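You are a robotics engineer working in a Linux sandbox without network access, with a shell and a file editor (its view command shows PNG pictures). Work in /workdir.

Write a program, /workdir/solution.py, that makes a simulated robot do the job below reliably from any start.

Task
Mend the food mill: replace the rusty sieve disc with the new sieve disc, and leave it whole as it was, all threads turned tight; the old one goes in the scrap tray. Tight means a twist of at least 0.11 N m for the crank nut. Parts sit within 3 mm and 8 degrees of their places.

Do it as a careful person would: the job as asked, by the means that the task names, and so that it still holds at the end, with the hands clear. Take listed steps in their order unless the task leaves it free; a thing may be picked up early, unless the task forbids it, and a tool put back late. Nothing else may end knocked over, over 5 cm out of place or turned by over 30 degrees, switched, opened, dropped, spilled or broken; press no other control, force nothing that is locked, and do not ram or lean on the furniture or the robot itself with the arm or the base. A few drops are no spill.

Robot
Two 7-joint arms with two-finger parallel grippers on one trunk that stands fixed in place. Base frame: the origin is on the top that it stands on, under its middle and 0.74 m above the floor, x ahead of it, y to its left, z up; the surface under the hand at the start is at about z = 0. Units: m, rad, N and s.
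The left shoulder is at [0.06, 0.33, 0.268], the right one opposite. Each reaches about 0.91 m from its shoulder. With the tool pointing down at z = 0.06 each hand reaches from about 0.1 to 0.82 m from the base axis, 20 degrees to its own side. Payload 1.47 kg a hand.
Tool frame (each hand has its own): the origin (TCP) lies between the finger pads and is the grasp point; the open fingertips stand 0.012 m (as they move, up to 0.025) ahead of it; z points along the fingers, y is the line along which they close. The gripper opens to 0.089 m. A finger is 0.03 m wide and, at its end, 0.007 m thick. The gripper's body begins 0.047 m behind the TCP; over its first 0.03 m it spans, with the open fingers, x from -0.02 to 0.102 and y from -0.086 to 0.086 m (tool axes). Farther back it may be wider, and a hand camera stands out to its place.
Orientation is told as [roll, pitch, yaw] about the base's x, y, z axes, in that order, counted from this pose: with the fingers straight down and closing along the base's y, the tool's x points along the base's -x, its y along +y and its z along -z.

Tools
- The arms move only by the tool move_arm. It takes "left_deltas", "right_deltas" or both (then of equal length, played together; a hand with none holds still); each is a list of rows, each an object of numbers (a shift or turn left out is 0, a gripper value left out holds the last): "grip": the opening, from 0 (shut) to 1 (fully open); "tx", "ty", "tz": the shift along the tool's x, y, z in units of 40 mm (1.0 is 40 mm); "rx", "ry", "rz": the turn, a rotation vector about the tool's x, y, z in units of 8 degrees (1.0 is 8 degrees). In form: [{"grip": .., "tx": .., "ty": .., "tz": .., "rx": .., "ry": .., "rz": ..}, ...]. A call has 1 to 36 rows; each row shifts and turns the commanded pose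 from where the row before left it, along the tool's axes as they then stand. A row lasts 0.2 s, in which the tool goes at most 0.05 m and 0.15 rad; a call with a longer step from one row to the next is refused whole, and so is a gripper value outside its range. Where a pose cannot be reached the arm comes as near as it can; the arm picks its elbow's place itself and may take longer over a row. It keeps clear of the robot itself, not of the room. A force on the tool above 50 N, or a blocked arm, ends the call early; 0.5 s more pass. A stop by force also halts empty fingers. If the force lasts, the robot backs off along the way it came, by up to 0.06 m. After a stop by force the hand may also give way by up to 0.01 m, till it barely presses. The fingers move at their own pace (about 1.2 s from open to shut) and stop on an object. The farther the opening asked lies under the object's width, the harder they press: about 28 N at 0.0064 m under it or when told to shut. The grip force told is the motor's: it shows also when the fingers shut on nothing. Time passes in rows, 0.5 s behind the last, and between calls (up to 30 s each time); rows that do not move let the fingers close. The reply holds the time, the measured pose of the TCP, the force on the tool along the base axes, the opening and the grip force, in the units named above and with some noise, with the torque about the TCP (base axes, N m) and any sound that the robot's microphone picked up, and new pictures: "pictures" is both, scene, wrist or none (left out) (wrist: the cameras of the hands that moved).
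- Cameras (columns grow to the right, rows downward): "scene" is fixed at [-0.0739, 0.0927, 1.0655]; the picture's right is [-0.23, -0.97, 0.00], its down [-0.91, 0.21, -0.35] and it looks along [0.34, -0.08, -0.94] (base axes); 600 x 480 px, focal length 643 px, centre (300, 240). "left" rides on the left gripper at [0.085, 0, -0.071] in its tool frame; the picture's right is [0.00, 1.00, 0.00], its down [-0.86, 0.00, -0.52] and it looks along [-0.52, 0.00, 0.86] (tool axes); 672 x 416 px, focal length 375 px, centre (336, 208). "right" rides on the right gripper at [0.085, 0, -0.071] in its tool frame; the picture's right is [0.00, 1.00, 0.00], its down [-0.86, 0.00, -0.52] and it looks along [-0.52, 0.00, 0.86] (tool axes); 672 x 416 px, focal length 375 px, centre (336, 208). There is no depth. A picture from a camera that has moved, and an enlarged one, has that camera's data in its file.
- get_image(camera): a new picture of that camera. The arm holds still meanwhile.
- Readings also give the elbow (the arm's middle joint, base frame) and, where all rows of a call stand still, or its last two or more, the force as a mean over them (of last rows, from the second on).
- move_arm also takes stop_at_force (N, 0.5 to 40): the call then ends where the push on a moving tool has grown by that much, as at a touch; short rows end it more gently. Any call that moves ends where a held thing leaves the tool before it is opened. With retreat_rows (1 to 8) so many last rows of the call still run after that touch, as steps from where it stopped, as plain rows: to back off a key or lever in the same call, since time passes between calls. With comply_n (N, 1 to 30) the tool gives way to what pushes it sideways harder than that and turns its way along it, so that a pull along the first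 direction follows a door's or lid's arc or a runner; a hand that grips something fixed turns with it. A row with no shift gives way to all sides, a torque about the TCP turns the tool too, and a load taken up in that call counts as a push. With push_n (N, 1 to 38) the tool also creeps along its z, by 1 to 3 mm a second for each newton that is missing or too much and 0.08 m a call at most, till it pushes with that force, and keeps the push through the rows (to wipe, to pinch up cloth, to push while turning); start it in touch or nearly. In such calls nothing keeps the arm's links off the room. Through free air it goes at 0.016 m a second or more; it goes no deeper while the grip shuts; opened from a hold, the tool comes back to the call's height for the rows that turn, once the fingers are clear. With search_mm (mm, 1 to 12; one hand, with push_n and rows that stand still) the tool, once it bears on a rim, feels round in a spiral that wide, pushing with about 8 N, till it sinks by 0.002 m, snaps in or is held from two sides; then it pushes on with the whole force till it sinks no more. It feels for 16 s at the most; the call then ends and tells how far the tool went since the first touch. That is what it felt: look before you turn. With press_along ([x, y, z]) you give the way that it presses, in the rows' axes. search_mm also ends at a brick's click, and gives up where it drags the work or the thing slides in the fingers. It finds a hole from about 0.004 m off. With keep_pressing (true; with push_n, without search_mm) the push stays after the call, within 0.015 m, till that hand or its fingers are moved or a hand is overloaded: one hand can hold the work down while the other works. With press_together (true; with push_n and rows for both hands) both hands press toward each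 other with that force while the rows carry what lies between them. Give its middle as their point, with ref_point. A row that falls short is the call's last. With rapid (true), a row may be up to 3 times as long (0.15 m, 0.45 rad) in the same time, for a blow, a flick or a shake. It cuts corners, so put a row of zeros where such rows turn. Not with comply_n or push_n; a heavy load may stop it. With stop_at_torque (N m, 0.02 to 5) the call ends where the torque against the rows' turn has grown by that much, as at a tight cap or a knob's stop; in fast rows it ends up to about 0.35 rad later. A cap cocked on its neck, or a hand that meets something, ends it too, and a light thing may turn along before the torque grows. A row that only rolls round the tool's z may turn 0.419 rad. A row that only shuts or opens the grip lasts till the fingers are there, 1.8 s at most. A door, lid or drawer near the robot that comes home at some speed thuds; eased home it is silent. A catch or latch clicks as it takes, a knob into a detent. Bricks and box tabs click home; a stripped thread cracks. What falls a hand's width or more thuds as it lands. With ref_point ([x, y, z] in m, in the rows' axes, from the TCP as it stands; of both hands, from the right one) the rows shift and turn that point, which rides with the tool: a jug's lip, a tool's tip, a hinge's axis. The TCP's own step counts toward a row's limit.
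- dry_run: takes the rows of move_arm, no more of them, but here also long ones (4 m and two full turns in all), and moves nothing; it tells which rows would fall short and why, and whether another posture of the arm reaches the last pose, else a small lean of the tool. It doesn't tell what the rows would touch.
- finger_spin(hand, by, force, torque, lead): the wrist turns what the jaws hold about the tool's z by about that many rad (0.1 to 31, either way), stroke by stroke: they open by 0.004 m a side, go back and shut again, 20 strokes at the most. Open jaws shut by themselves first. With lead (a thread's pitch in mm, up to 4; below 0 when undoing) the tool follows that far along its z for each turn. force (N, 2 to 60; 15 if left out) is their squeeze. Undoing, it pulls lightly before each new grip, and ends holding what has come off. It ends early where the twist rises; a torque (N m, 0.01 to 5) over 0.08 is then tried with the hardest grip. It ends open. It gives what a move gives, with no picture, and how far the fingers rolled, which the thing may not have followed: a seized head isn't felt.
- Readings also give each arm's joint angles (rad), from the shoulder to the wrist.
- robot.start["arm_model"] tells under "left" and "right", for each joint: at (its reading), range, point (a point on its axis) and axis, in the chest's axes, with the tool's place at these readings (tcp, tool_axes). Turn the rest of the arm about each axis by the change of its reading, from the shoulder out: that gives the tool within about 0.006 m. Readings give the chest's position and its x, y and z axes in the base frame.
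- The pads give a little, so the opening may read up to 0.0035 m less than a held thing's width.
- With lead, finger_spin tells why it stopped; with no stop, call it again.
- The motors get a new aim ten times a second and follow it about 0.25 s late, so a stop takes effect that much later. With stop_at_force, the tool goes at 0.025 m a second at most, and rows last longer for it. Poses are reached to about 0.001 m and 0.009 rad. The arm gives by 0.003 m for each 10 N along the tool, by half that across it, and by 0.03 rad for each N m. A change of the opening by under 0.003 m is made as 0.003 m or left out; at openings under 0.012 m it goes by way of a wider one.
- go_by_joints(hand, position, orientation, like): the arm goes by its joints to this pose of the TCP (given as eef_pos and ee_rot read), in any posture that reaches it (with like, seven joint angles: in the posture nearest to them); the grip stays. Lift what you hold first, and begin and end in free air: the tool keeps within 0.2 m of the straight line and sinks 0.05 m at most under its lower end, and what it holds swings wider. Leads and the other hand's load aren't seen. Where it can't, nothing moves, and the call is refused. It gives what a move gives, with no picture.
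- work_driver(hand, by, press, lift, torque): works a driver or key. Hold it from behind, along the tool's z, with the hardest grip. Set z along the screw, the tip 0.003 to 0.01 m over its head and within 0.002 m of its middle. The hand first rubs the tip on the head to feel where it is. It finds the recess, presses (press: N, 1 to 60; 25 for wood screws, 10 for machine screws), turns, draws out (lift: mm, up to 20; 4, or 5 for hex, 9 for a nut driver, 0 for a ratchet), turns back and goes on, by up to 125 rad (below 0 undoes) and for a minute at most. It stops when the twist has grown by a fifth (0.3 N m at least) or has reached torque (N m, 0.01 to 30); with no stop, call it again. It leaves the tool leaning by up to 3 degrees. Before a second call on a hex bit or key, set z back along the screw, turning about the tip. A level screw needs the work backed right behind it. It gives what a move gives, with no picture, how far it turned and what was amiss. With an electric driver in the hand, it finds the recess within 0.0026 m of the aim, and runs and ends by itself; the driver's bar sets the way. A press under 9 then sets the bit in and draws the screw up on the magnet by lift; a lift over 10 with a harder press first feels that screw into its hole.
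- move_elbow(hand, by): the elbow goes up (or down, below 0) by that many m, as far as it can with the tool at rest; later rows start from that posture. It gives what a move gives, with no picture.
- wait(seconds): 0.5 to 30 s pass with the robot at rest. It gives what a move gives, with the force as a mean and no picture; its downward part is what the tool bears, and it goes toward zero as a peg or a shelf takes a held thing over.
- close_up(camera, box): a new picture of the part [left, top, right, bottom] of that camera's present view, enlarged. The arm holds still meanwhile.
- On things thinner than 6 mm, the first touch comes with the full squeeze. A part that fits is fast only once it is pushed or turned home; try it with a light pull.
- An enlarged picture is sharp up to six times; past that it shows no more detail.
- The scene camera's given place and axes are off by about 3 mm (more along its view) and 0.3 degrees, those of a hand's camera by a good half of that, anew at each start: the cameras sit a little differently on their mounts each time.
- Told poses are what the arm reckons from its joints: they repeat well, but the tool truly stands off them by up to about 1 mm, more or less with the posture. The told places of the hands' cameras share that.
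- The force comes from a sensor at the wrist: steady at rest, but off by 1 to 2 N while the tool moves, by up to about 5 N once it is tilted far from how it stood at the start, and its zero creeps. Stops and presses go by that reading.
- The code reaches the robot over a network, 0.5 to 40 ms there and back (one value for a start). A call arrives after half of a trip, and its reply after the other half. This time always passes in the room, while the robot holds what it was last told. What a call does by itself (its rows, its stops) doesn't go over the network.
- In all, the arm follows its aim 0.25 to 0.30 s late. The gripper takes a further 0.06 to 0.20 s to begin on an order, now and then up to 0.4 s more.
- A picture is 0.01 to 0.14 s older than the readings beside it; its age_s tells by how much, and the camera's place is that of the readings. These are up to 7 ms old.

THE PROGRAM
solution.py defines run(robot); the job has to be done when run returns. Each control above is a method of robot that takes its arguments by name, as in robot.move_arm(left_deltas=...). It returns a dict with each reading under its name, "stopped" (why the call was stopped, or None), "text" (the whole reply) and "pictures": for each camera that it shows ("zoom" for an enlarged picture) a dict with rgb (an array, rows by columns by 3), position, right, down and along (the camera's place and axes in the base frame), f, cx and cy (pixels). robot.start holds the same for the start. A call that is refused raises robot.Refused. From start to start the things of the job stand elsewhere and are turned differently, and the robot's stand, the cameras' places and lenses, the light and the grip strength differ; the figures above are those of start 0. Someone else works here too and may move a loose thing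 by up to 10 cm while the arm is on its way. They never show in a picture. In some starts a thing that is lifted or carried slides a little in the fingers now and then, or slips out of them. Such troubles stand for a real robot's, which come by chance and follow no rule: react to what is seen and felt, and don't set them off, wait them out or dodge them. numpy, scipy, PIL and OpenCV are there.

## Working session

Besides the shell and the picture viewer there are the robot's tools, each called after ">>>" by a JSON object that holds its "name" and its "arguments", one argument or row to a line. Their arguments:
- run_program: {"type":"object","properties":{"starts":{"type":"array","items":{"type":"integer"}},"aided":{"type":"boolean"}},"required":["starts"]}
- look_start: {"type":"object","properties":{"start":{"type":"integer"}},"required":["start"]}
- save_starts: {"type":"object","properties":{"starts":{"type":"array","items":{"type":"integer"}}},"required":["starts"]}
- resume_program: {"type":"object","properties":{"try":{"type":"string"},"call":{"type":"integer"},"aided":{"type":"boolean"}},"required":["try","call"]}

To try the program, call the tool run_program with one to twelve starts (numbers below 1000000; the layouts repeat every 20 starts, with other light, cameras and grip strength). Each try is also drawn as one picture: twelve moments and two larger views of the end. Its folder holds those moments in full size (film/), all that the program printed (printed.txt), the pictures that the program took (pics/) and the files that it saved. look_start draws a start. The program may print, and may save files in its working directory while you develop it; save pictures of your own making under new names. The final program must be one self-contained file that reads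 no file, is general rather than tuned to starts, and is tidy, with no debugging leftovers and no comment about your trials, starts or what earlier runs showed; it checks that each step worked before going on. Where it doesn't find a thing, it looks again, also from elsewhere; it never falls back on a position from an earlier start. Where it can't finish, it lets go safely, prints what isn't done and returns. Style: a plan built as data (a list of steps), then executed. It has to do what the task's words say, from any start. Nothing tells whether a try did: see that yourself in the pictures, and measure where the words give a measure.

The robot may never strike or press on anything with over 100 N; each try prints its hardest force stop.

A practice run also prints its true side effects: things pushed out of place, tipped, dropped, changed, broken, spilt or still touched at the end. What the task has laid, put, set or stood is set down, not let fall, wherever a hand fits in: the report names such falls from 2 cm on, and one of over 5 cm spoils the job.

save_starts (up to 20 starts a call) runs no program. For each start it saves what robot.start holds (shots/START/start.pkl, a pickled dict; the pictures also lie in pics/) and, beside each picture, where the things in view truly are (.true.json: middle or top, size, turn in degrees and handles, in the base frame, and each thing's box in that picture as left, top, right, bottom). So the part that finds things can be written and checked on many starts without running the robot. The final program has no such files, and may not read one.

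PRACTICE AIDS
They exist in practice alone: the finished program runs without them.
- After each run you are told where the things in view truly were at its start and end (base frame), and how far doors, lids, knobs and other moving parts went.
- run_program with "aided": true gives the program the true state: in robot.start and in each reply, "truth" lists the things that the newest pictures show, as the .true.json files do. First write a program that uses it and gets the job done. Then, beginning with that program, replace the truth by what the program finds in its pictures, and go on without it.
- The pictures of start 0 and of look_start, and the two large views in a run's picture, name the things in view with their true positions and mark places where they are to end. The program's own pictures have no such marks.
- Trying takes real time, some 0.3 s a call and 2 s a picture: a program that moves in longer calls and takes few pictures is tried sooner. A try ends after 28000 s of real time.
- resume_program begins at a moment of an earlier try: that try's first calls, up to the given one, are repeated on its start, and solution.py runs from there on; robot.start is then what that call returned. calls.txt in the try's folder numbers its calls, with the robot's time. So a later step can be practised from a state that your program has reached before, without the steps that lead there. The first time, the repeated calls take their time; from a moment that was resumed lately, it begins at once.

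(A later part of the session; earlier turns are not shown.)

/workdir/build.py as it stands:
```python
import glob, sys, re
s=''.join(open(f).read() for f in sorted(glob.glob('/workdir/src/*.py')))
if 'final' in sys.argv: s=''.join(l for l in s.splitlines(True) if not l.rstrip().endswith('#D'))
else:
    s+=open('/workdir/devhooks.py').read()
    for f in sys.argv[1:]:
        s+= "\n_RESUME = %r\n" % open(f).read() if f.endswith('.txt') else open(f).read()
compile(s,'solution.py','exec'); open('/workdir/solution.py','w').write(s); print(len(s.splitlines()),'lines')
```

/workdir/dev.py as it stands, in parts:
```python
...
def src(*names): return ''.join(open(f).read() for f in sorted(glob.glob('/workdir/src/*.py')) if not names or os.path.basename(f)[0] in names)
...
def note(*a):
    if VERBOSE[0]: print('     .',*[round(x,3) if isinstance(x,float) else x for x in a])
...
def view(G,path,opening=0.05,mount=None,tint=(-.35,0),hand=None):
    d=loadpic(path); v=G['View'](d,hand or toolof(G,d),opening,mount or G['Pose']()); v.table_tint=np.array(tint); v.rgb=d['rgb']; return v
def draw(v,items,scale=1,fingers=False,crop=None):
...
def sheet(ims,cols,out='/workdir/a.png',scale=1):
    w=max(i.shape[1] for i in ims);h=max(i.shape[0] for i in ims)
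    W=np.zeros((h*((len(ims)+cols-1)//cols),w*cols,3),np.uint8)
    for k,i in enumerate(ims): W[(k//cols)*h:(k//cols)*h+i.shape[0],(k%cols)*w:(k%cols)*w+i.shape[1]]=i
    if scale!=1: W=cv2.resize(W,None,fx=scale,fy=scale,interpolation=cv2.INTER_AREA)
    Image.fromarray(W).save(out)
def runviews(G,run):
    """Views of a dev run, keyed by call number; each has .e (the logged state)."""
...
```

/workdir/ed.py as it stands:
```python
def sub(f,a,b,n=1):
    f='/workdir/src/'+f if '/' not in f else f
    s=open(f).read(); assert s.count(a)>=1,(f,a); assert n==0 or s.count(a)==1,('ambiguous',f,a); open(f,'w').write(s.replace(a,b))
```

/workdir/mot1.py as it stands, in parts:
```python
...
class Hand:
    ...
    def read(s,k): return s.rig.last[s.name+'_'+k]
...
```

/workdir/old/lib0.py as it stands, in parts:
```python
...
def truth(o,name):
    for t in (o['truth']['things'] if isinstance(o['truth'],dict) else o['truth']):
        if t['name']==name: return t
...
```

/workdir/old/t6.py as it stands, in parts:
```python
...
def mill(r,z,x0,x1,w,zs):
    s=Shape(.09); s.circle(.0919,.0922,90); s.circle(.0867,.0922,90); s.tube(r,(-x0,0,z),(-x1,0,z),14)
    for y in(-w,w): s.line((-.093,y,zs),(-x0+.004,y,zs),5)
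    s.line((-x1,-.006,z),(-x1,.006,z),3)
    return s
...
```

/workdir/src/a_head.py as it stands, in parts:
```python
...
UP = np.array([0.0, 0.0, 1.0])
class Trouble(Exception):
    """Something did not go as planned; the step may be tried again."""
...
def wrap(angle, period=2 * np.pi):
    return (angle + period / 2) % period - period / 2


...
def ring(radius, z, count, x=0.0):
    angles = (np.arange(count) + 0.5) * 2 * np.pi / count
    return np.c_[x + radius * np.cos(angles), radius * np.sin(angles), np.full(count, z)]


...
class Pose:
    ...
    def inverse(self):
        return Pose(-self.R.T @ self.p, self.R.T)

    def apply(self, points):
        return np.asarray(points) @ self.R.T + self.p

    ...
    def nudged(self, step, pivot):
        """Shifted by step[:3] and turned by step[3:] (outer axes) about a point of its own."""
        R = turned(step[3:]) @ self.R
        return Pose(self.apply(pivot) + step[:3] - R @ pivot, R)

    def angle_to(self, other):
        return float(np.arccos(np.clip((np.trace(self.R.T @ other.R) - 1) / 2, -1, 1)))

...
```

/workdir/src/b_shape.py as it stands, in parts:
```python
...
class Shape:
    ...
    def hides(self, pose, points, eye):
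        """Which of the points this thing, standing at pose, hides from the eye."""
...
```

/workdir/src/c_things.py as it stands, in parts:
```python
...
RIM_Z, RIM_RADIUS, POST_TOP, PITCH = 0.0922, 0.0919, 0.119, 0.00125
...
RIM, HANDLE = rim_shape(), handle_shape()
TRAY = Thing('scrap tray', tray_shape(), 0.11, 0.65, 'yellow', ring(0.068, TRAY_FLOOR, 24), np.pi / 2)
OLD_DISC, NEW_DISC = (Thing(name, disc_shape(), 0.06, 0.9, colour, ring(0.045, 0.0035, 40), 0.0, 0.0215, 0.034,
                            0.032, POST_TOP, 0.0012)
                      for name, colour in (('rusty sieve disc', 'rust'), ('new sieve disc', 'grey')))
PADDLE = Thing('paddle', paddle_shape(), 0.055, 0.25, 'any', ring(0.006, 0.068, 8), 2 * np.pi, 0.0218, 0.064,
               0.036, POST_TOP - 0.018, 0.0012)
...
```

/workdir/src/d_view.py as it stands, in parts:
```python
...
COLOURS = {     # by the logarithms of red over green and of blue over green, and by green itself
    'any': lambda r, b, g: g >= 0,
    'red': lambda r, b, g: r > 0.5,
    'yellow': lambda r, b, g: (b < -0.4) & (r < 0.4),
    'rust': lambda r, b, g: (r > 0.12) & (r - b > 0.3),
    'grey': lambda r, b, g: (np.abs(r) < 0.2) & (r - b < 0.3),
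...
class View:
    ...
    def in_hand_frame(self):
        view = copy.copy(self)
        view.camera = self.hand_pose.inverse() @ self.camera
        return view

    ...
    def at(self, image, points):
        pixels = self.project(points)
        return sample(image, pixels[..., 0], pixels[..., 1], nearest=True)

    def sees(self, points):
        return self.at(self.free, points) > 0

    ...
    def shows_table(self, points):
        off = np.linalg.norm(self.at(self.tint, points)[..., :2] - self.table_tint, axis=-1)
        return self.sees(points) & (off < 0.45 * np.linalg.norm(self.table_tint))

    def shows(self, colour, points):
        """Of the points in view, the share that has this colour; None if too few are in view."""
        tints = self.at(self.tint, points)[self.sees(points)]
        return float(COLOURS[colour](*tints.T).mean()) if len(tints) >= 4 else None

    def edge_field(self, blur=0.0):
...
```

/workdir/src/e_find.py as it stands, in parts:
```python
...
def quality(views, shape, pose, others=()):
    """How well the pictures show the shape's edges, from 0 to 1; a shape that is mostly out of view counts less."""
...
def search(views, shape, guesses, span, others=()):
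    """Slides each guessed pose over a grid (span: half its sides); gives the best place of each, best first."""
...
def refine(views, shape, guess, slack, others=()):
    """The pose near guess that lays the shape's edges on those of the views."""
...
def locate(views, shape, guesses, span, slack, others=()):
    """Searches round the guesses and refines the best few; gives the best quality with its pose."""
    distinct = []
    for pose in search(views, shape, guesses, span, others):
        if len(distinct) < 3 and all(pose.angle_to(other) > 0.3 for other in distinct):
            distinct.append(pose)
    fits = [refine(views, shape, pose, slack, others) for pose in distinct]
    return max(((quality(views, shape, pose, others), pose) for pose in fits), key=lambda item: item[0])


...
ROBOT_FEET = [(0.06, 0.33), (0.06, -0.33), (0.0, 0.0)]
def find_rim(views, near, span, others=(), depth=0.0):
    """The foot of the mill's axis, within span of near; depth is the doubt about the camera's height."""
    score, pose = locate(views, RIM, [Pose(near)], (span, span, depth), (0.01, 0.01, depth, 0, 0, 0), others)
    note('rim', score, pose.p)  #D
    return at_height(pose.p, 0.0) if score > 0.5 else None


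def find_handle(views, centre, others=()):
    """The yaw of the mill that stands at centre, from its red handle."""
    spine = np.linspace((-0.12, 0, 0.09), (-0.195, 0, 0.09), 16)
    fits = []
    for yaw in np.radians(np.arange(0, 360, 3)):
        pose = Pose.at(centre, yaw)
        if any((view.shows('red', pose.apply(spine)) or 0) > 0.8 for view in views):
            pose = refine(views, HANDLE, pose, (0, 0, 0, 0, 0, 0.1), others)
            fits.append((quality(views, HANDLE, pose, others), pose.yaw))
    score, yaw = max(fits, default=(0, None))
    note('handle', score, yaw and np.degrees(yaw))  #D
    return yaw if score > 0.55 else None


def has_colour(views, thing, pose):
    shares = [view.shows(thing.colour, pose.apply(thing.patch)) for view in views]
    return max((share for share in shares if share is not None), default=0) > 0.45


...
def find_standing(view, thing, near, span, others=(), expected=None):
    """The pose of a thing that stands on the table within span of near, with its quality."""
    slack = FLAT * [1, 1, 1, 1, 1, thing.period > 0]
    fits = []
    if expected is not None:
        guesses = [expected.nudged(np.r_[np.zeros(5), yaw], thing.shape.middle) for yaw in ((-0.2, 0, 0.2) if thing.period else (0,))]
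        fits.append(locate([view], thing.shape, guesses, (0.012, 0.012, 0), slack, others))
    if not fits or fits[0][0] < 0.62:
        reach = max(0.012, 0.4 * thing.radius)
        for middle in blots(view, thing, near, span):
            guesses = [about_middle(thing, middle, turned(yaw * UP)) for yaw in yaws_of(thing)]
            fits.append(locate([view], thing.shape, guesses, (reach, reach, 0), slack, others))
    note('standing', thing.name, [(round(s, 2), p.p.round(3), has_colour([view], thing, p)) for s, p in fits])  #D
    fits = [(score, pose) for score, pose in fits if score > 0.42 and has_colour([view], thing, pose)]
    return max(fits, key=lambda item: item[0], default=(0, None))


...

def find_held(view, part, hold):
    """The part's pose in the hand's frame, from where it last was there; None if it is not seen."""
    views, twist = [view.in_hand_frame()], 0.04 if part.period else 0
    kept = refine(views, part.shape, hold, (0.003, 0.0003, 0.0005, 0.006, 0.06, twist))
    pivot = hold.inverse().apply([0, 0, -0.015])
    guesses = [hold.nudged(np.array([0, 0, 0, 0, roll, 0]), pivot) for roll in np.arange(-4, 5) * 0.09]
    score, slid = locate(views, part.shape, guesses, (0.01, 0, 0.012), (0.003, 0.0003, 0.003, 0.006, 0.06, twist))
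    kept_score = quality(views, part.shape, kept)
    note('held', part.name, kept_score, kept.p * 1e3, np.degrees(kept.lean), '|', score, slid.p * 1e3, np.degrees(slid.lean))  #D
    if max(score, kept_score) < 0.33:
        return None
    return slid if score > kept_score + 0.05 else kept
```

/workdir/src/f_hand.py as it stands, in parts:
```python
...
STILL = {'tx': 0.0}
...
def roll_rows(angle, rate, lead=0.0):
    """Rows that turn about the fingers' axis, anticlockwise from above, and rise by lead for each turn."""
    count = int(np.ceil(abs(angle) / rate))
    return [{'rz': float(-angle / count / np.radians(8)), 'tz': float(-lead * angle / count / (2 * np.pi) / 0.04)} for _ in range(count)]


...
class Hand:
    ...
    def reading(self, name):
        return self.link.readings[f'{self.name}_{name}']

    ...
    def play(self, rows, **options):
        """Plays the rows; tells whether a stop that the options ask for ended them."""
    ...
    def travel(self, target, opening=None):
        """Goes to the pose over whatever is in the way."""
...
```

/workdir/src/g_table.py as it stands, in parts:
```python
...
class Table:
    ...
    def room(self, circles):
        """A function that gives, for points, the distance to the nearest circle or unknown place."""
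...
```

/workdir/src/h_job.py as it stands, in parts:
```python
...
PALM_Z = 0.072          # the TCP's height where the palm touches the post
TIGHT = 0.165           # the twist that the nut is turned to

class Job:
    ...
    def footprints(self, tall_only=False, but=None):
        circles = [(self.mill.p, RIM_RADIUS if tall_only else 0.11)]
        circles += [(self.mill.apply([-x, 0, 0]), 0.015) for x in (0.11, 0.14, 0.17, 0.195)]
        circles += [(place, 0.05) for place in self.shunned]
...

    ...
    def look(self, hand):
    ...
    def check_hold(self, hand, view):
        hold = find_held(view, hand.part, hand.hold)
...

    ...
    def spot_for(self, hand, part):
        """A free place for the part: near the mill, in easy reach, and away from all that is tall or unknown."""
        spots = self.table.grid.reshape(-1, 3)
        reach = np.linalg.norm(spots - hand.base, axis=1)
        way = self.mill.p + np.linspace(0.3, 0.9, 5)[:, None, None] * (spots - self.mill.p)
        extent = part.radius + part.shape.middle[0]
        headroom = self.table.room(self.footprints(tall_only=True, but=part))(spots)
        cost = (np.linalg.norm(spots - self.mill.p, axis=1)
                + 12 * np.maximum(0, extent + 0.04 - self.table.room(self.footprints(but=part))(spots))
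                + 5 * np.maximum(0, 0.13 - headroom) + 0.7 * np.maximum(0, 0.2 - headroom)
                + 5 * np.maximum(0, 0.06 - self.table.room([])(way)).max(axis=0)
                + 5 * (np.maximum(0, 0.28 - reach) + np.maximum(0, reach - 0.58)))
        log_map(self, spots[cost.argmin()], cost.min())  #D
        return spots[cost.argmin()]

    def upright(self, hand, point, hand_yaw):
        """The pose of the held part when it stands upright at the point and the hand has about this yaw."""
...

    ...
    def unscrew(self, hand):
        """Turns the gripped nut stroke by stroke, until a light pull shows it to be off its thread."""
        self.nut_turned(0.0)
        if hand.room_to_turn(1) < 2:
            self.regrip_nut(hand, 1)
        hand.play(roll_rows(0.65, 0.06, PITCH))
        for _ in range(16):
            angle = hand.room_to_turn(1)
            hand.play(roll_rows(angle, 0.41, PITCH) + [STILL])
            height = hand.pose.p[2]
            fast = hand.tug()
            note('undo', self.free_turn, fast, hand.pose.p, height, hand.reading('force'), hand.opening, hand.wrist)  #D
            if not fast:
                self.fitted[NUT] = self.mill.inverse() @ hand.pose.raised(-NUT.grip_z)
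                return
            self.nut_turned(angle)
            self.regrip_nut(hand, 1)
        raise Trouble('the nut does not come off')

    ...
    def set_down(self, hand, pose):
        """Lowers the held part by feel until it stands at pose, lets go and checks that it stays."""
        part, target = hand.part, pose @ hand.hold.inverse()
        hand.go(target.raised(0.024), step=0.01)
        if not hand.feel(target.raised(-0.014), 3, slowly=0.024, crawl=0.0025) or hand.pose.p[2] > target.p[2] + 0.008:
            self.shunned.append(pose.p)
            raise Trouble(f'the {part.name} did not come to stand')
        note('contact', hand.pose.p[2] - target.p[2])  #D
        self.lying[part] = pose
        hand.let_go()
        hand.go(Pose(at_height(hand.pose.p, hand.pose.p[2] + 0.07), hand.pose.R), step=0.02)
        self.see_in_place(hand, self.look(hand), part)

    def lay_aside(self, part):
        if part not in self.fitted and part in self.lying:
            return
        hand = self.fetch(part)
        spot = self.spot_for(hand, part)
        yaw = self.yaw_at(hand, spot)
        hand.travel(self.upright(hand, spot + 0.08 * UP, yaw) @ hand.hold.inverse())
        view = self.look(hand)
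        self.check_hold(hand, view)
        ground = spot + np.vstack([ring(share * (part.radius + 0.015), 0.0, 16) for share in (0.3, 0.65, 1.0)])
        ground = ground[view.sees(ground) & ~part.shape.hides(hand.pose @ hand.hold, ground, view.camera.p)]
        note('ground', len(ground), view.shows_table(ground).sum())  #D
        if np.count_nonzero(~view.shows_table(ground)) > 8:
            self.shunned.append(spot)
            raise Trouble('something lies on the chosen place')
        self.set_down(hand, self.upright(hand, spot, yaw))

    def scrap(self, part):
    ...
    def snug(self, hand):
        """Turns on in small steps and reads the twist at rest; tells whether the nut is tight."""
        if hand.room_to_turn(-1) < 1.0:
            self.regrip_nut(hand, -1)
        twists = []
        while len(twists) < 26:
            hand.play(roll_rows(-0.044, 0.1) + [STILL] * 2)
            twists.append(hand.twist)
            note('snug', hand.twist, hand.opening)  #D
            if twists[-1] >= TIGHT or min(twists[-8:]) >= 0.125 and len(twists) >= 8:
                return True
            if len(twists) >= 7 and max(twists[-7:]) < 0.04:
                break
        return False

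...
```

View /workdir/runs/016_start0/film.png

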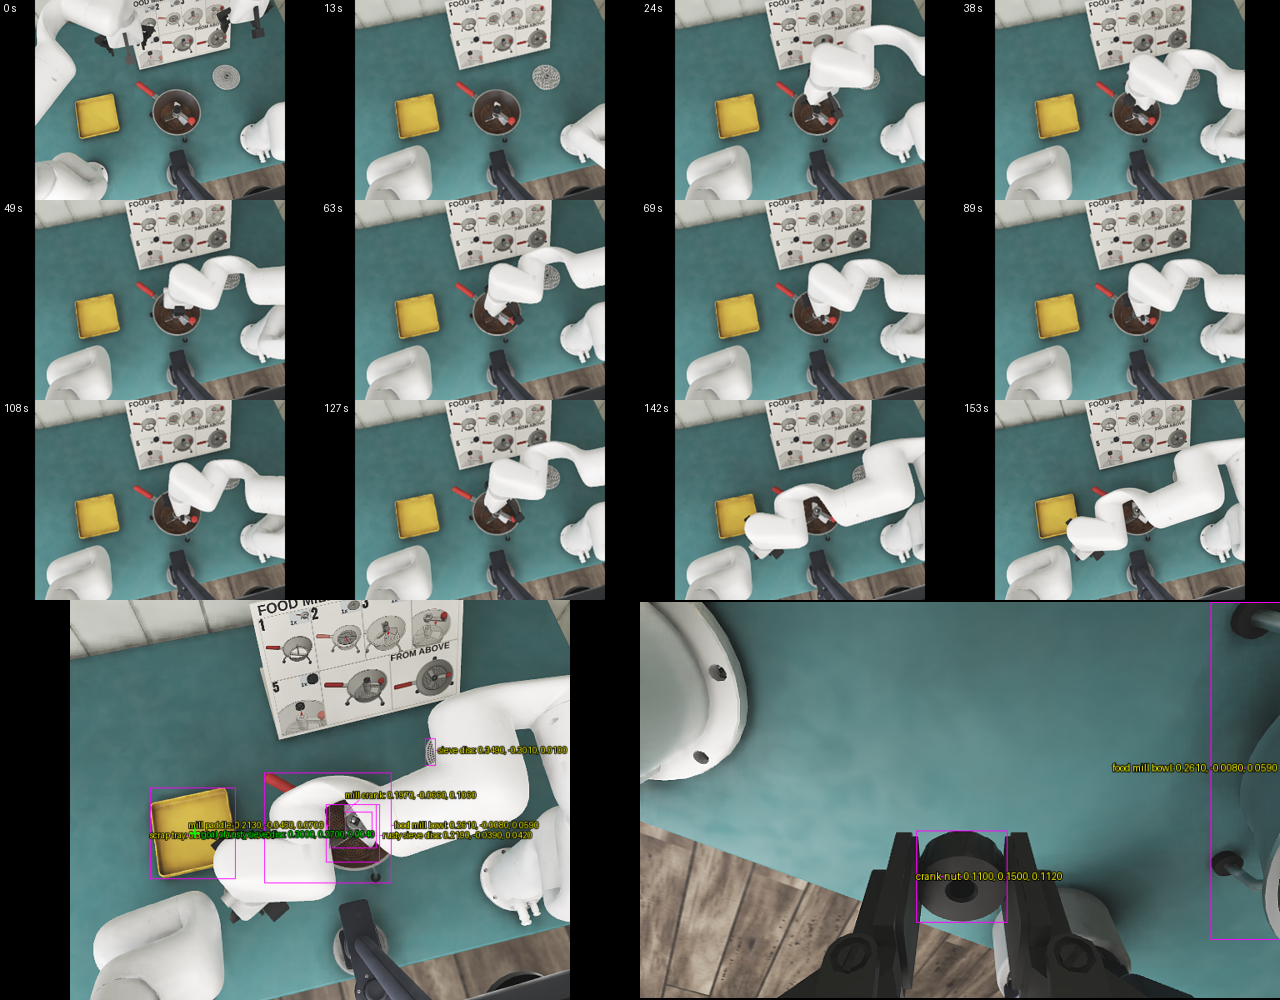

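```bash
cd /workdir && python3 - <<'E'
from ed import sub
sub('e_find.py',"""    fits = []
    for yaw in np.radians(np.arange(0, 360, 3)):
        pose = Pose.at(centre, yaw)
        if any((view.shows('red', pose.apply(spine)) or 0) > 0.8 for view in views):
            pose = refine(views, HANDLE, pose, (0, 0, 0, 0, 0, 0.1), others)
            fits.append((quality(views, HANDLE, pose, others), pose.yaw))
    score, yaw = max(fits, default=(0, None))
    note('handle', score, yaw and np.degrees(yaw))  #D
    return yaw if score > 0.55 else None


def has_colour(views, thing, pose):
    shares = [view.shows(thing.colour, pose.apply(thing.patch)) for view in views]
    return max((share for share in shares if share is not None), default=0) > 0.45
""","""    guesses = [Pose.at(centre, yaw) for yaw in np.radians(np.arange(0, 360, 0.75))]
    guesses = [pose for pose in guesses if any(view.shows('red', pose.apply(spine), others) > 0.8 for view in views)]
    if not guesses:
        return None
    pose = refine(views, HANDLE, max(guesses, key=lambda guess: quality(views, HANDLE, guess, others)), (0, 0, 0, 0, 0, 0.1), others)
    note('handle', quality(views, HANDLE, pose, others), np.degrees(pose.yaw))  #D
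    return pose.yaw if quality(views, HANDLE, pose, others) > 0.5 else None
""")
sub('d_view.py','''    def shows(self, colour, points):
        """Of the points in view, the share that has this colour; None if too few are in view."""
        tints = self.at(self.tint, points)[self.sees(points)]
        return float(COLOURS[colour](*tints.T).mean()) if len(tints) >= 4 else None
''','''    def open_to(self, points, others):
        """Which of the points are in view and not hidden by one of the other (shape, pose)."""
        keep = self.sees(points)
        for shape, pose in others:
            if keep.any():
                keep[keep] = ~shape.hides(pose, points[keep], self.camera.p)
        return keep

    def shows(self, colour, points, others=()):
        """Of the points that can be seen, the share that has this colour."""
        if not COLOURS[colour](*self.at(self.tint, points).T).any():
            return 0.0
        tints = self.at(self.tint, points[self.open_to(points, others)])
        return float(COLOURS[colour](*tints.T).sum() / max(len(tints), 4))
''')
sub('e_find.py',"has_colour([view], thing, p)) for s, p in fits])","view.shows(thing.colour, p.apply(thing.patch), others)) for s, p in fits])")
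sub('e_find.py',"if score > 0.42 and has_colour([view], thing, pose)]","if score > 0.42 and view.shows(thing.colour, pose.apply(thing.patch), others) > 0.45]")
s=open('src/e_find.py').read(); i=s.index('def find_held')
s=s[:i]+'''def find_held(view, part, hold):
    """The part's pose in the hand's frame: as it last was, rolled between the pads, or slid; None if it is not seen."""
    views, twist = [view.in_hand_frame()], 0.04 if part.period else 0
    pivot = hold.inverse().apply([0, 0, -0.015])

    def guesses(start, axis, step, count):
        return [start.nudged(np.r_[0, 0, 0, k * step * axis], pivot) for k in range(-count, count + 1)]

    rolls = guesses(hold, hold.R[:, 2], 0.05, 7 if part.period else 0)
    score, kept = locate(views, part.shape, rolls, (0.004, 0, 0), (0.003, 0.0005, 0.0005, 0.01, 0.04, twist))
    swings = [pose for roll in rolls[1::2] or rolls for pose in guesses(roll, np.array([0, 1, 0]), 0.09, 5)]
    slid_score, slid = locate(views, part.shape, swings, (0.012, 0, 0.014), (0.003, 0.0005, 0.003, 0.01, 0.06, twist))
    note('held', part.name, score, kept.p * 1e3, np.degrees(kept.lean), np.degrees(kept.yaw - hold.yaw), '|', slid_score, slid.p * 1e3, np.degrees(slid.lean), np.degrees(slid.yaw - hold.yaw))  #D
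    if max(score, slid_score) < 0.33:
        return None
    return slid if slid_score > score + 0.05 else kept


'''
open('src/e_find.py','w').write(s)
E
cat > t5.py <<'E'
from dev import *
import sys
exec(src('a','b','c','d','e')); G=globals()
N={'new sieve disc': 'sieve disc', 'paddle': 'mill paddle', 'crank': 'mill crank'}
def cmp(v,part,pose):
    t=v.truth.get(N.get(part.name,part.name))
    if not t or pose is None: return 'none' if pose is None else '-'
    off={'crank':(0.0317,0,0.0168),'paddle':(0.009,0,0.034),'crank nut':(0,0,.0085)}.get(part.name,(0,0,.01))
    return ((pose.apply(off)-t['centre'])*1e3).round(1), round(float(np.degrees(wrap(pose.yaw-np.radians(t['yaw']))))*(part.period>0),1), round(float(np.degrees(pose.tilt)),1), t['tilt']
if __name__=='__main__':
  for r in sys.argv[1:]:
    V=runviews(G,r); k=0
    for n in V.ns:
        if V.E[n][0]['part'] and (V.E[n][0]['part'][0]!='r' or (k:=k+1)<3):
            v=V(n); t=time.time(); h=find_held(v,v.part,v.hold); print(r,n,v.part.name,cmp(v,v.part,h and v.hand_pose@h),round(time.time()-t,1))
E
python3 t5.py 016_start3 016_start8 016_start5 015_start17 | cut -c1-220
cat > t4.py <<'E'
from dev import *
exec(src('a','b','c','d','e')); G=globals()
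for r in ('016_start1','016_start4','016_start0'):
  V=runviews(G,r)
  for n in V.ns[4:9]:
    v=V(n); t=time.time(); c=find_rim([v],v.mill.p,.014,depth=.007); print(n,find_handle([v],c),round(time.time()-t,2))
V=runviews(G,'016_start8')
for n in (115,125):
    w=V(n); print(find_standing(w,TRAY,w.lying[TRAY].p,.1,[(OLD_DISC.shape,w.hand_pose@w.hold)],w.lying[TRAY])[1].p)
E
python3 t4.py
```

```text
     . held crank nut 0.787 [  0.3648   0.2694 -27.4324] [-0.0231 -0.9302  0.    ] -0.0 | 0.787 [  0.1755   0.2855 -27.2625] [-0.0195 -0.8893  0.    ] -0.0
016_start3 54 crank nut (array([-1.4,  0.4, -0.3]), 0.0, 1.0, 0) 0.0
     . held crank 0.801 [ -0.4623  -0.7383 -28.359 ] [ 0.2546  0.7268 -0.    ] 0.162 | 0.796 [ -0.2023  -0.6978 -28.656 ] [ 0.2556  0.7532 -0.    ] 0.07
016_start3 72 crank (array([-0.4, -0.2, -0. ]), -0.2, 0.5, 1) 0.2
     . held paddle 0.662 [ -0.3204   0.1488 -63.7231] [0.9536 0.6013 0.    ] 7.74 | 0.661 [ -0.684    0.3562 -64.9214] [2.8286 1.1735 0.    ] 6.593
016_start3 89 paddle (array([-0.5, -0.4,  0.7]), -0.2, 1.0, 1) 0.5
     . held paddle 0.646 [ -1.5638   0.166  -63.5984] [ 0.6839  0.6292 -0.    ] 6.529 | 0.655 [ -1.3854   0.2128 -64.0665] [1.0701 0.7199 0.    ] 6.615
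016_start3 93 paddle (array([-0.9, -0.5,  0.2]), -0.5, 0.3, 0) 0.5
     . held paddle 0.66 [ -1.3063   0.155  -63.5725] [ 0.775   0.5949 -0.    ] 6.665 | 0.665 [ -1.1406   0.2038 -63.9465] [ 1.0637  0.6609 -0.    ] 6.745
016_start3 96 paddle (array([-1.7, -0.6, -0.1]), -1.0, 0.6, 1) 0.5
     . held paddle 0.573 [ -1.0521  -0.2713 -63.4647] [0.6186 0.2085 0.    ] 6.072 | 0.578 [ -1.0469  -0.2891 -63.5048] [0.6559 0.2189 0.    ] 6.062
016_start3 100 paddle (array([0.2, 0.8, 1.1]), 0.7, 0.4, 1) 0.5
     . held paddle 0.583 [ -1.1319  -0.2819 -63.5049] [ 0.4627  0.2276 -0.    ] 6.238 | 0.589 [ -1.0395  -0.3234 -63.6955] [ 0.5699  0.2537 -0.    ] 6.225
016_start3 103 paddle (array([-0.1,  1.1,  1.1]), -0.1, 0.4, 1) 0.4
     . held paddle 0.368 [ -3.656   -0.0129 -63.6133] [-0.0493 -0.3132 -0.    ] 5.242 | 0.505 [  2.0377  -0.0281 -74.5089] [4.0074 1.1878 0.    ] 5.757
016_start3 107 paddle (array([-2.4, -2.9, -5.9]), 1.6, 4.1, 0) 0.4
     . held crank nut 0.68 [ -2.0344  -0.4266 -27.6023] [ 0.0155 -0.2611  0.    ] -0.0 | 0.689 [ -1.2772  -0.403  -28.2726] [ 0.0273 -0.7479  0.    ] -0.0
016_start8 55 crank nut (array([0.6, 2. , 0.1]), -0.0, 0.1, 0) 0.0
     . held crank 0.804 [ -0.3702   0.3457 -28.518 ] [-1.2088  1.2855 -0.    ] -0.519 | 0.805 [ -0.3107   0.3476 -28.5941] [-1.2032  1.3264 -0.    ] -0.517
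016_start8 72 crank (array([-0.9,  0.5, -0.2]), -0.8, 0.4, 0) 0.2
     . held paddle 0.644 [ -0.5545   0.1566 -63.7498] [-0.0484 -0.1517  0.    ] 11.094 | 0.648 [ -0.4459   0.1311 -64.0071] [ 0.0864 -0.0841 -0.    ] 11.014
016_start8 89 paddle (array([ 1.2,  2.8, -0.1]), -0.6, 0.1, 0) 0.4
     . held rusty sieve disc 0.63 [  0.6219   0.3893 -39.9115] [ 0.3716 -0.7413 -0.    ] -0.002 | 0.696 [ -0.0824   0.6768 -39.7592] [-0.1835 -0.7892 -0.    ] 0.0
016_start8 115 rusty sieve disc (array([0.7, 1.3, 0.3]), -0.0, 0.2, 0) 0.1
     . held rusty sieve disc 0.769 [  0.3188   0.6976 -39.9074] [-0.186  -0.7484  0.    ] 0.0 | 0.768 [  0.3254   0.6958 -39.9365] [-0.2014 -0.7584  0.    ] 0.0
016_start8 118 rusty sieve disc (array([0.9, 0.7, 0.2]), -0.0, 25.0, 25) 0.1
     . held crank nut 0.696 [ -2.3817  -0.1163 -27.5317] [ 0.0065 -0.3018  0.    ] -0.0 | 0.697 [ -2.1593  -0.1127 -27.7181] [ 0.01   -0.4481  0.    ] -0.0
016_start5 49 crank nut (array([ 0.5,  0.1, -0.4]), 0.0, 0.5, 0) 0.0
     . held crank 0.752 [ -1.1816  -0.6359 -28.2886] [-1.1499  0.8841  0.    ] -1.385 | 0.598 [  5.2686  -0.2393 -33.3897] [-1.1739 -2.3411 -0.    ] -0.808
016_start5 66 crank (array([-0.6,  0.3, -0.8]), -0.8, 0.1, 1) 0.2
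     . held paddle 0.595 [  0.4776  -0.2919 -64.9723] [ 0.0643  0.3479 -0.    ] -1.163 | 0.505 [  0.8813  -0.2363 -68.4528] [-1.1759  3.6742  0.    ] -0.425
016_start5 84 paddle (array([ 0.6,  0.3, -0.3]), 0.6, 0.3, 0) 0.5
     . held rusty sieve disc 0.708 [ -0.8614  -0.513  -40.3064] [-0.2843 -0.195  -0.    ] -0.0 | 0.707 [ -0.834   -0.5148 -40.3519] [-0.2999 -0.2124 -0.    ] -0.0
016_start5 110 rusty sieve disc (array([-1.6,  1.5,  0.3]), 0.0, 0.4, 0) 0.1
     . held rusty sieve disc 0.734 [ -0.5557  -0.5378 -40.8424] [-0.1564 -0.0779  0.    ] 0.0 | 0.732 [ -0.5152  -0.53   -40.9607] [-0.21 -0.12  0.  ] 0.0
016_start5 113 rusty sieve disc (array([-0.7,  1.7,  0.2]), -0.0, 25.5, 26) 0.1
     . held crank nut 0.607 [  0.3038   0.5113 -27.4635] [-0.0516 -0.3434  0.    ] 0.0 | 0.607 [  0.1943   0.5213 -27.3604] [-0.0521 -0.3043  0.    ] 0.0
015_start17 55 crank nut (array([ 0.2, -1.2, -0.5]), 0.0, 0.4, 0) 0.0
     . held crank 0.776 [ -1.4668   0.7807 -28.3369] [0.4254 0.6937 0.    ] -0.714 | 0.543 [ 10.1941  -0.2582 -38.2762] [ 0.3865 -7.9554  0.    ] 0.569
015_start17 73 crank (array([ 1.1, -1. ,  0.1]), -0.4, 0.1, 0) 0.2
     . held paddle 0.591 [ -1.741    0.2254 -64.7242] [-0.5213 -0.0078 -0.    ] 3.289 | 0.473 [ -0.6247  -0.0226 -74.9624] [-3.591   8.9224  0.    ] 5.27
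015_start17 90 paddle (array([ 1.2, -0.8,  0.2]), -0.2, 0.4, 0) 0.4
     . held rusty sieve disc 0.693 [ -0.5499   0.5389 -40.1368] [-0.2867 -0.5093  0.    ] 0.0 | 0.687 [ -0.5062   0.5348 -40.2532] [-0.3402 -0.5767  0.    ] 0.0
015_start17 116 rusty sieve disc (array([0.3, 0.5, 0.2]), 0.0, 0.8, 0) 0.1
     . held rusty sieve disc 0.637 [ -0.7486   0.5848 -40.247 ] [-0.3288 -0.5381  0.    ] 0.0 | 0.637 [ -0.7278   0.5913 -40.2886] [-0.3436 -0.5543 -0.    ] 0.0
015_start17 118 rusty sieve disc (array([ 0.4,  0.7, -0.1]), -0.0, 0.3, 0) 0.1
     . held new sieve disc 0.745 [ -0.7099   0.702  -33.512 ] [-0.6184  0.6789 -0.    ] 0.001 | 0.744 [ -0.7271   0.7097 -33.474 ] [-0.6074  0.6537  0.    ] 0.001
015_start17 135 new sieve disc (array([ 1.8,  0.5, -0.2]), 0.0, 0.9, 0) 0.1
     . held paddle 0.634 [  0.4163   0.3499 -63.9086] [-0.2011  0.5845 -0.    ] 4.277 | 0.657 [ -0.0128   0.4577 -62.9064] [-0.3089  0.0724  0.    ] 4.387
015_start17 155 paddle (array([ 1.7, -0.7, -0.3]), -0.2, 0.6, 0) 0.4
     . held crank 0.757 [  0.3369   0.9145 -27.4646] [0.0845 0.1451 0.    ] -1.263 | 0.708 [  1.8388   0.6835 -29.0664] [0.1208 0.4116 0.    ] -1.143
015_start17 173 crank (array([ 1.8, -0.2, -0.8]), -0.5, 0.3, 0) 0.2
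     . held crank nut 0.707 [  0.4995  -0.14   -27.4578] [0.1248 0.3005 0.    ] 0.0 | 0.709 [  0.7828  -0.1409 -27.7006] [0.1262 0.0781 0.    ] 0.0
015_start17 196 crank nut (array([ 1.2,  0.2, -0.5]), 0.0, 0.2, 0) 0.0
     . rim 0.872 [ 0.2058 -0.0669 -0.0017]
     . handle 0.874 -85.654
12 -1.4949392435227327 0.5
     . rim 0.832 [ 0.2045 -0.0682 -0.0014]
14 None 0.41
     . rim 0.854 [ 0.2032 -0.0665 -0.0013]
     . handle 0.922 -85.79
16 -1.4973222618672177 0.49
     . rim 0.959 [ 0.2053 -0.0653 -0.0013]
     . handle 0.73 -85.695
18 -1.4956577595071097 0.45
     . rim 0.87 [ 0.2058 -0.067  -0.0018]
     . handle 0.877 -85.625
21 -1.4944430848823569 0.48
     . rim 0.882 [ 0.3064 -0.0308 -0.0036]
     . handle 0.884 -94.224
12 -1.6445234356161083 0.5
     . rim 0.816 [ 0.3049 -0.0324 -0.0038]
14 None 0.46
     . rim 0.866 [ 0.3035 -0.031  -0.0039]
     . handle 0.882 -95.137
16 -1.6604488151241725 0.45
     . rim 0.951 [ 0.3049 -0.0295 -0.0038]
     . handle 0.801 -94.79
18 -1.654400227735791 0.49
     . rim 0.867 [ 0.3063 -0.0311 -0.0037]
     . handle 0.873 -94.21
21 -1.6442800300811389 0.52
     . rim 0.901 [ 0.2191 -0.0387 -0.0017]
     . handle 0.779 -141.98
12 -2.4780242776429424 0.44
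     . rim 0.835 [ 0.2195 -0.0391 -0.0012]
     . handle 0.875 -142.082
14 -2.4798008961098255 0.5
     . rim 0.886 [ 0.2192 -0.0395 -0.0017]
16 None 0.47
     . rim 0.879 [ 0.2187 -0.0389 -0.0019]
     . handle 0.868 -142.17
18 -2.481341894753697 0.45
     . rim 0.878 [ 0.2193 -0.039  -0.0003]
     . handle 0.864 -141.924
20 -2.4770411768807454 0.49
     . standing scrap tray [(0.75, array([0.301, 0.122, 0.   ]), 1.0)]
[0.3007 0.1221 0.    ]
     . standing scrap tray [(0.91, array([0.299, 0.12 , 0.   ]), 1.0)]
[0.2993 0.1205 0.    ]
```

```bash
cd /workdir && cat > t4.py <<'E'
from t5 import *
V=runviews(G,'016_start3')
for n in (103,107):
    v=V(n); print(v.truth['mill paddle'],v.hand_pose.p,np.degrees(v.hand_pose.yaw),np.degrees(v.hand_pose.lean),v.hold.p,v.opening)
v=V(107); w=[v.in_hand_frame()]; hold=v.hold
pivot = hold.inverse().apply([0, 0, -0.015])
def guesses(start, axis, step, count): return [start.nudged(np.r_[0, 0, 0, k * step * axis], pivot) for k in range(-count, count + 1)]
rolls = guesses(hold, hold.R[:, 2], 0.05, 7)
swings = [pose for roll in rolls[1::2] or rolls for pose in guesses(roll, np.array([0, 1, 0]), 0.09, 5)]
F=search(w,PADDLE.shape,swings,(.012,0,.014)); ims=[]
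for p in F[:8]:
    q=refine(w,PADDLE.shape,p,(0.003, 0.0005, 0.003, 0.01, 0.06, .04)); print(p.p*1e3,np.degrees(p.lean).round(1),np.degrees(p.yaw-hold.yaw).round(1),round(quality(w,PADDLE.shape,p),2),'->',q.p*1e3,round(quality(w,PADDLE.shape,q),2),cmp(v,PADDLE,v.hand_pose@q))
    ims.append(draw(v,[(PADDLE.shape,v.hand_pose@q)],2,True,(v.hand_pose.apply([0,0,-.05]),(600,700))))
sheet(ims[:3],3)
E
python3 t4.py
```

```text
Traceback (most recent call last):
  File "/workdir/t4.py", line 4, in <module>
    v=V(n); print(v.truth['mill paddle'],v.hand_pose.p,np.degrees(v.hand_pose.yaw),np.degrees(v.hand_pose.lean),v.hold.p,v.opening)
                                                                                                                         ^^^^^^^^^
AttributeError: 'View' object has no attribute 'opening'
```

View /workdir/a.png

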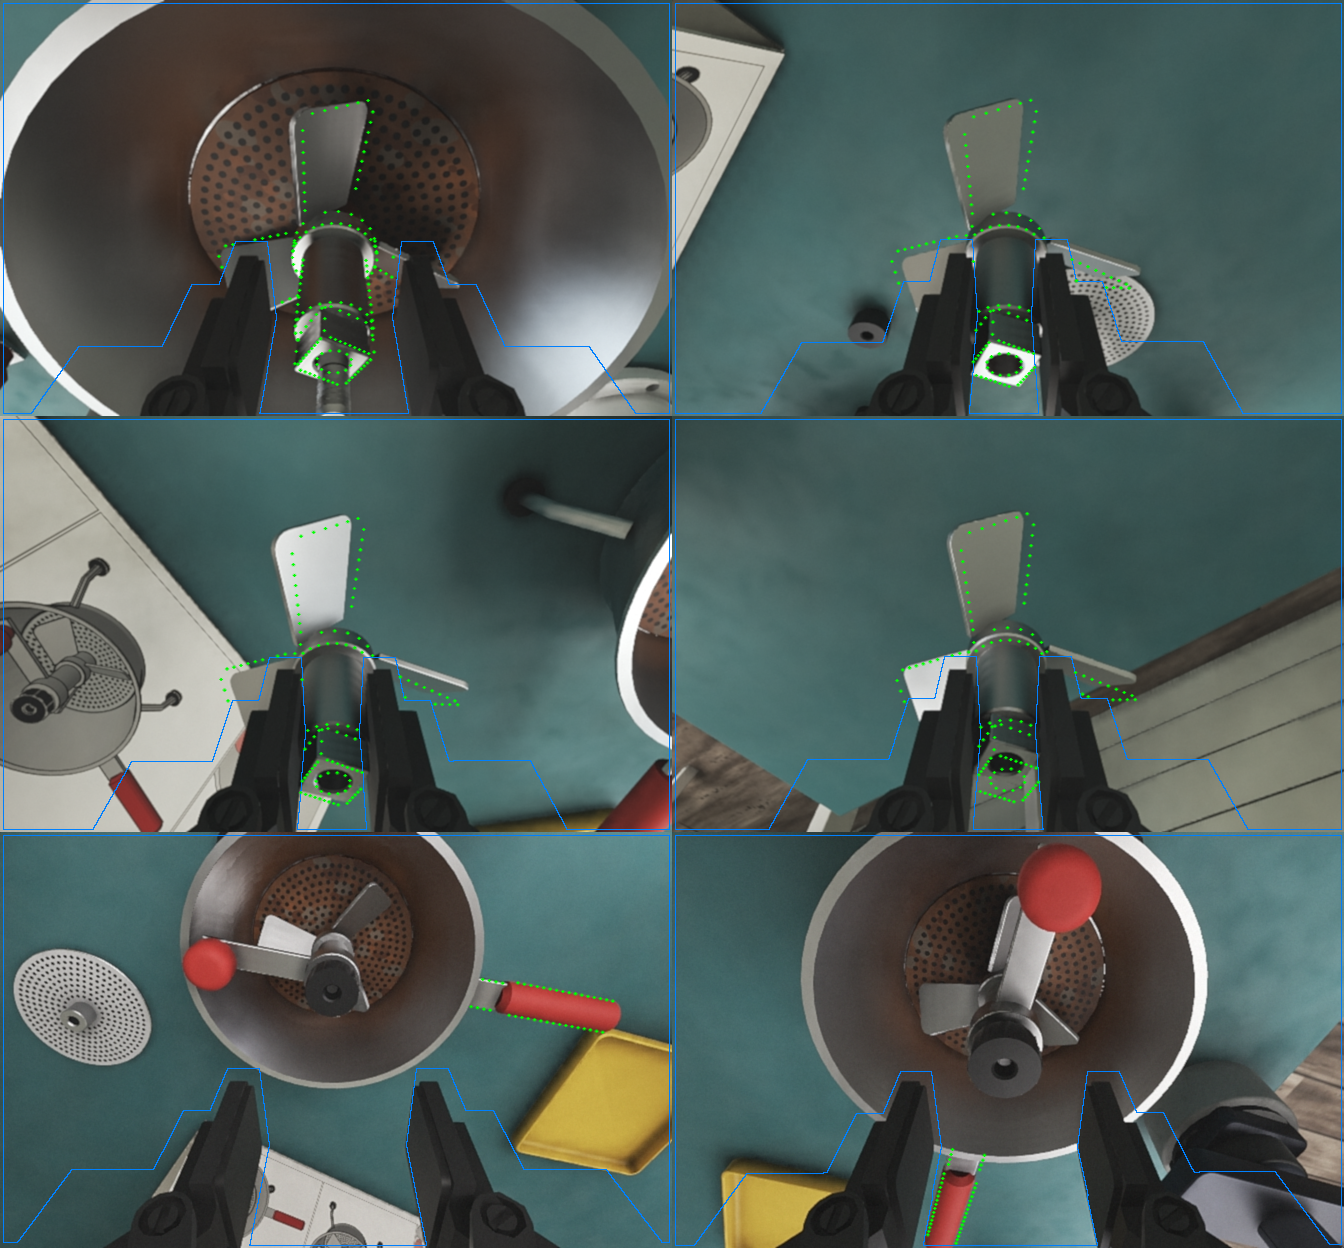

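```bash
cd /workdir && sed -i 's/,v.opening)/)/' t4.py && python3 t4.py
```

```text
{'name': 'mill paddle', 'centre': [0.387, 0.024, 0.113], 'size': [0.088, 0.099, 0.068], 'yaw': -32.0, 'tilt': 1, 'foot_top_z': [0.079, 0.148]} [0.3793 0.0295 0.1436] -100.6093834357572 [ 0.2865 -0.8021 -0.    ] [-0.0012  0.0002 -0.0635]
{'name': 'mill paddle', 'centre': [0.235, -0.549, 0.108], 'size': [0.088, 0.099, 0.068], 'yaw': -58.0, 'tilt': 0, 'foot_top_z': [0.073, 0.142]} [ 0.2305 -0.5408  0.1429] -125.42051864994059 [-0.0573 -0.1146 -0.    ] [-0.0009 -0.0001 -0.0635]
[  2.1596  -0.1107 -75.963 ] [ 5.2  2.  -0. ] 5.7 0.48 -> [  2.0377  -0.0281 -74.5089] 0.51 (array([-2.4, -2.9, -5.9]), 1.6, 4.1, 0)
[  0.1689  -0.1107 -69.8896] [ 0.4  0.1 -0. ] 5.7 0.5 -> [ -0.3293  -0.5161 -69.2714] 0.59 (array([-0.1,  0.9, -0.4]), 0.8, 0.3, 0)
[ -2.157   -0.1107 -76.3543] [10.   3.8 -0. ] 5.7 0.37 -> [ -0.522   -0.2975 -77.1173] 0.42 (array([-2.7, -2.9, -9.1]), 1.5, 8.7, 0)
[  0.0609  -0.1629 -74.9065] [ 5.4  1.4 -0. ] 11.5 0.38 -> [ -0.1079  -0.4324 -74.7131] 0.39 (array([-1.2, -1.3, -6.2]), 6.8, 5.7, 0)
[ -1.081   -0.1629 -76.3577] [10.4  2.8  0. ] 11.5 0.31 -> [ -0.5351  -0.1074 -76.4854] 0.32 (array([-2.2, -3.3, -8.6]), 7.6, 10.4, 0)
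[  1.2452  -0.1629 -70.9481] [ 0.4  0.1 -0. ] 11.5 0.35 -> [ -0.0574  -0.4701 -70.6717] 0.42 (array([-0. ,  0.5, -1.9]), 4.8, 1.4, 0)
[  3.331   -0.0569 -72.0061] [0.4 0.1 0. ] 0.0 0.37 -> [  3.0613  -0.18   -71.7439] 0.39 (array([-2.4, -2.1, -2.8]), -3.5, 0.3, 0)
[  0.3019  -0.1107 -63.4233] [-4.4 -1.7 -0. ] 5.7 0.38 -> [ -0.2223  -0.0469 -63.3267] 0.37 (array([2. , 3. , 5.7]), 1.4, 4.5, 0)
```

View /workdir/a.png

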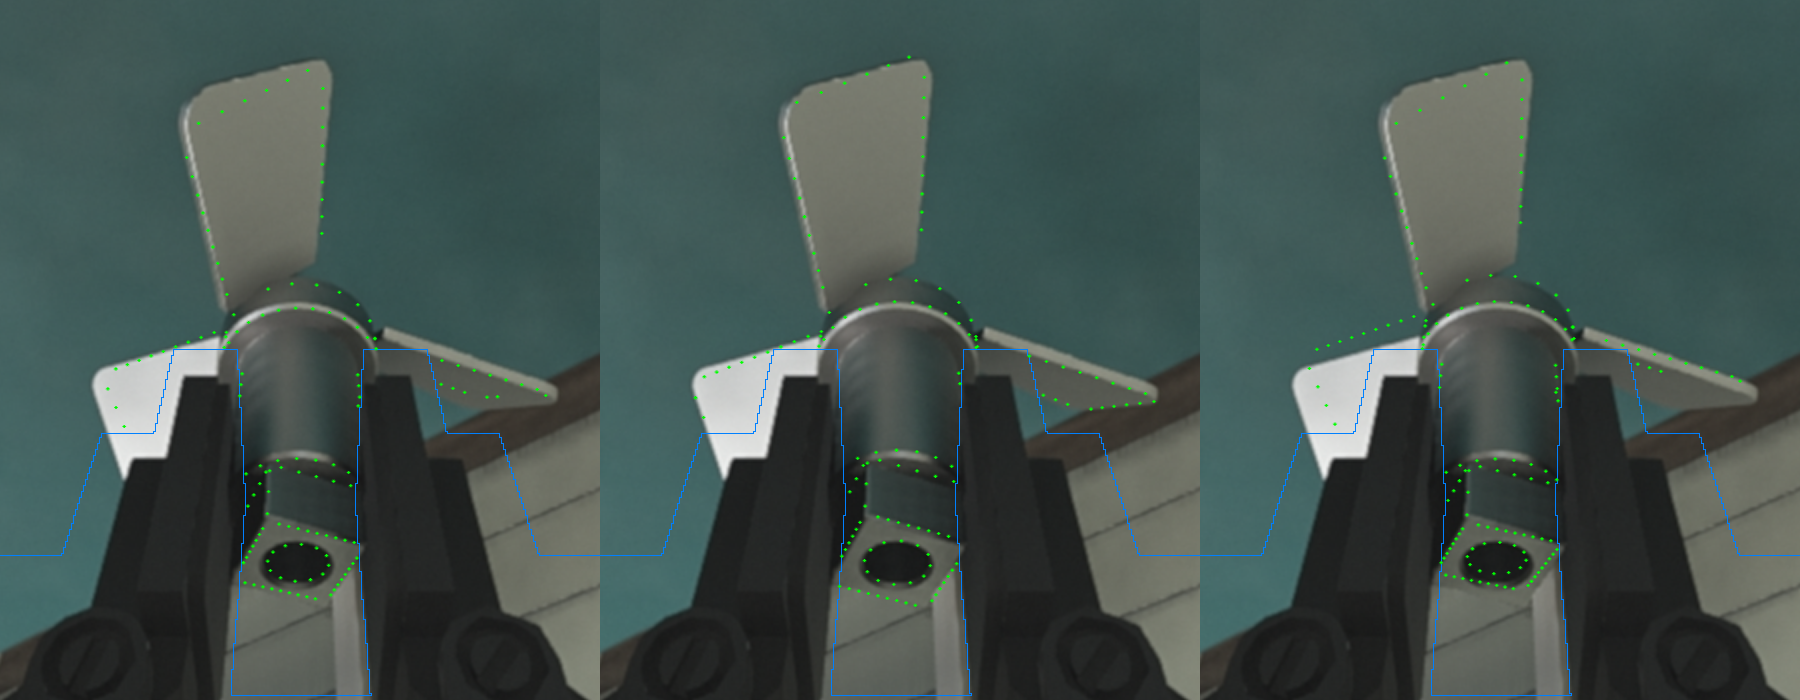

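```bash
cd /workdir && python3 - <<'E'
from ed import sub
sub('e_find.py',"""    distinct = []
    for pose in search(views, shape, guesses, span, others):
        if len(distinct) < 3 and all(pose.angle_to(other) > 0.3 for other in distinct):
            distinct.append(pose)
    fits = [refine(views, shape, pose, slack, others) for pose in distinct]
""","""    chosen = []
    for pose in search(views, shape, guesses, span, others):
        if len(chosen) < 4 or len(chosen) < 6 and all(pose.angle_to(other) > 0.3 for other in chosen):
            chosen.append(pose)
    fits = [refine(views, shape, pose, slack, others) for pose in chosen]
""")
# spots
sub('h_job.py',"""        headroom = self.table.room(self.footprints(tall_only=True, but=part))(spots)
""","""        headroom = self.table.room(self.footprints(tall_only=True, but=part) + [(foot, 0.1) for foot in ROBOT_FEET])(spots)
""")
sub('h_job.py',"""                + 5 * (np.maximum(0, 0.28 - reach) + np.maximum(0, reach - 0.58)))
""","""                + 5 * (np.maximum(0, 0.28 - reach) + np.maximum(0, reach - 0.58) + np.maximum(0, 0.18 - spots[:, 0])))
""")
sub('h_job.py',"""        hand.travel(self.upright(hand, spot + 0.08 * UP, yaw) @ hand.hold.inverse())
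        view = self.look(hand)
        self.check_hold(hand, view)
        ground = spot + np.vstack([ring(share * (part.radius + 0.015), 0.0, 16) for share in (0.3, 0.65, 1.0)])
        ground = ground[view.sees(ground) & ~part.shape.hides(hand.pose @ hand.hold, ground, view.camera.p)]
        note('ground', len(ground), view.shows_table(ground).sum())  #D
        if np.count_nonzero(~view.shows_table(ground)) > 8:
            self.shunned.append(spot)
            raise Trouble('something lies on the chosen place')
        self.set_down(hand, self.upright(hand, spot, yaw))
""","""        self.shunned.append(spot)       # until it has proved good
        hand.travel(self.upright(hand, spot + 0.08 * UP, yaw) @ hand.hold.inverse())
        view = self.look(hand)
        self.check_hold(hand, view)
        ground = spot + np.vstack([ring(share * (part.radius + 0.015), 0.0, 24) for share in (0.3, 0.55, 0.8, 1.0)])
        held = hand.pose @ hand.hold
        ground = ground[view.open_to(ground, [(part.shape, Pose(held.p + shift, held.R)) for shift in ring(0.005, 0.0, 6)])]
        note('ground', len(ground), view.shows_table(ground).sum())  #D
        if np.count_nonzero(~view.shows_table(ground)) > 12:
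            raise Trouble('something lies on the chosen place')
        self.set_down(hand, self.upright(hand, spot, yaw))
        self.shunned.pop()
""")
sub('h_job.py',"            self.shunned.append(pose.p)\n","")
sub('h_job.py',"hand.play(roll_rows(0.65, 0.06, PITCH))","hand.play(roll_rows(0.65, 0.06, PITCH), push_n=HOLD_DOWN)\n        note('loosened', hand.pose.p, hand.reading('force'), hand.twist)  #D")
sub('h_job.py',"TIGHT = 0.165 ","HOLD_DOWN = 8           # the push on the nut that keeps the mill from turning along\nTIGHT = 0.165 ")
sub('h_job.py',"hand.play(roll_rows(-0.044, 0.1) + [STILL] * 2)","hand.play(roll_rows(-0.044, 0.1) + [STILL] * 2, push_n=HOLD_DOWN)")
sub('h_job.py',"note('snug', hand.twist, hand.opening)","note('snug', hand.twist, hand.opening, hand.reading('force'), hand.pose.p, np.degrees(hand.pose.yaw))")
sub('c_things.py',"0.0, 0.0215, 0.034,","0.0, 0.0215, 0.032,")
E
python3 build.py; python3 t5.py 016_start3 | grep -v held
```

```text
1565 lines
016_start3 54 crank nut (array([-1.4,  0.4, -0.3]), 0.0, 1.0, 0) 0.1
016_start3 72 crank (array([-0.4, -0.2, -0. ]), -0.2, 0.5, 1) 0.3
016_start3 89 paddle (array([-0.6, -0.4,  0.8]), -1.2, 1.1, 1) 0.5
016_start3 93 paddle (array([-0.9, -0.5,  0.1]), -0.4, 0.3, 0) 0.5
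016_start3 96 paddle (array([-1.7, -0.6, -0.1]), -0.8, 0.7, 1) 0.5
016_start3 100 paddle (array([0.2, 0.8, 1.1]), 0.7, 0.4, 1) 0.5
016_start3 103 paddle (array([-0.1,  1.1,  1.1]), -0.1, 0.4, 1) 0.5
016_start3 107 paddle (array([-0.1,  0.9, -0.4]), 0.8, 0.3, 0) 0.5
```

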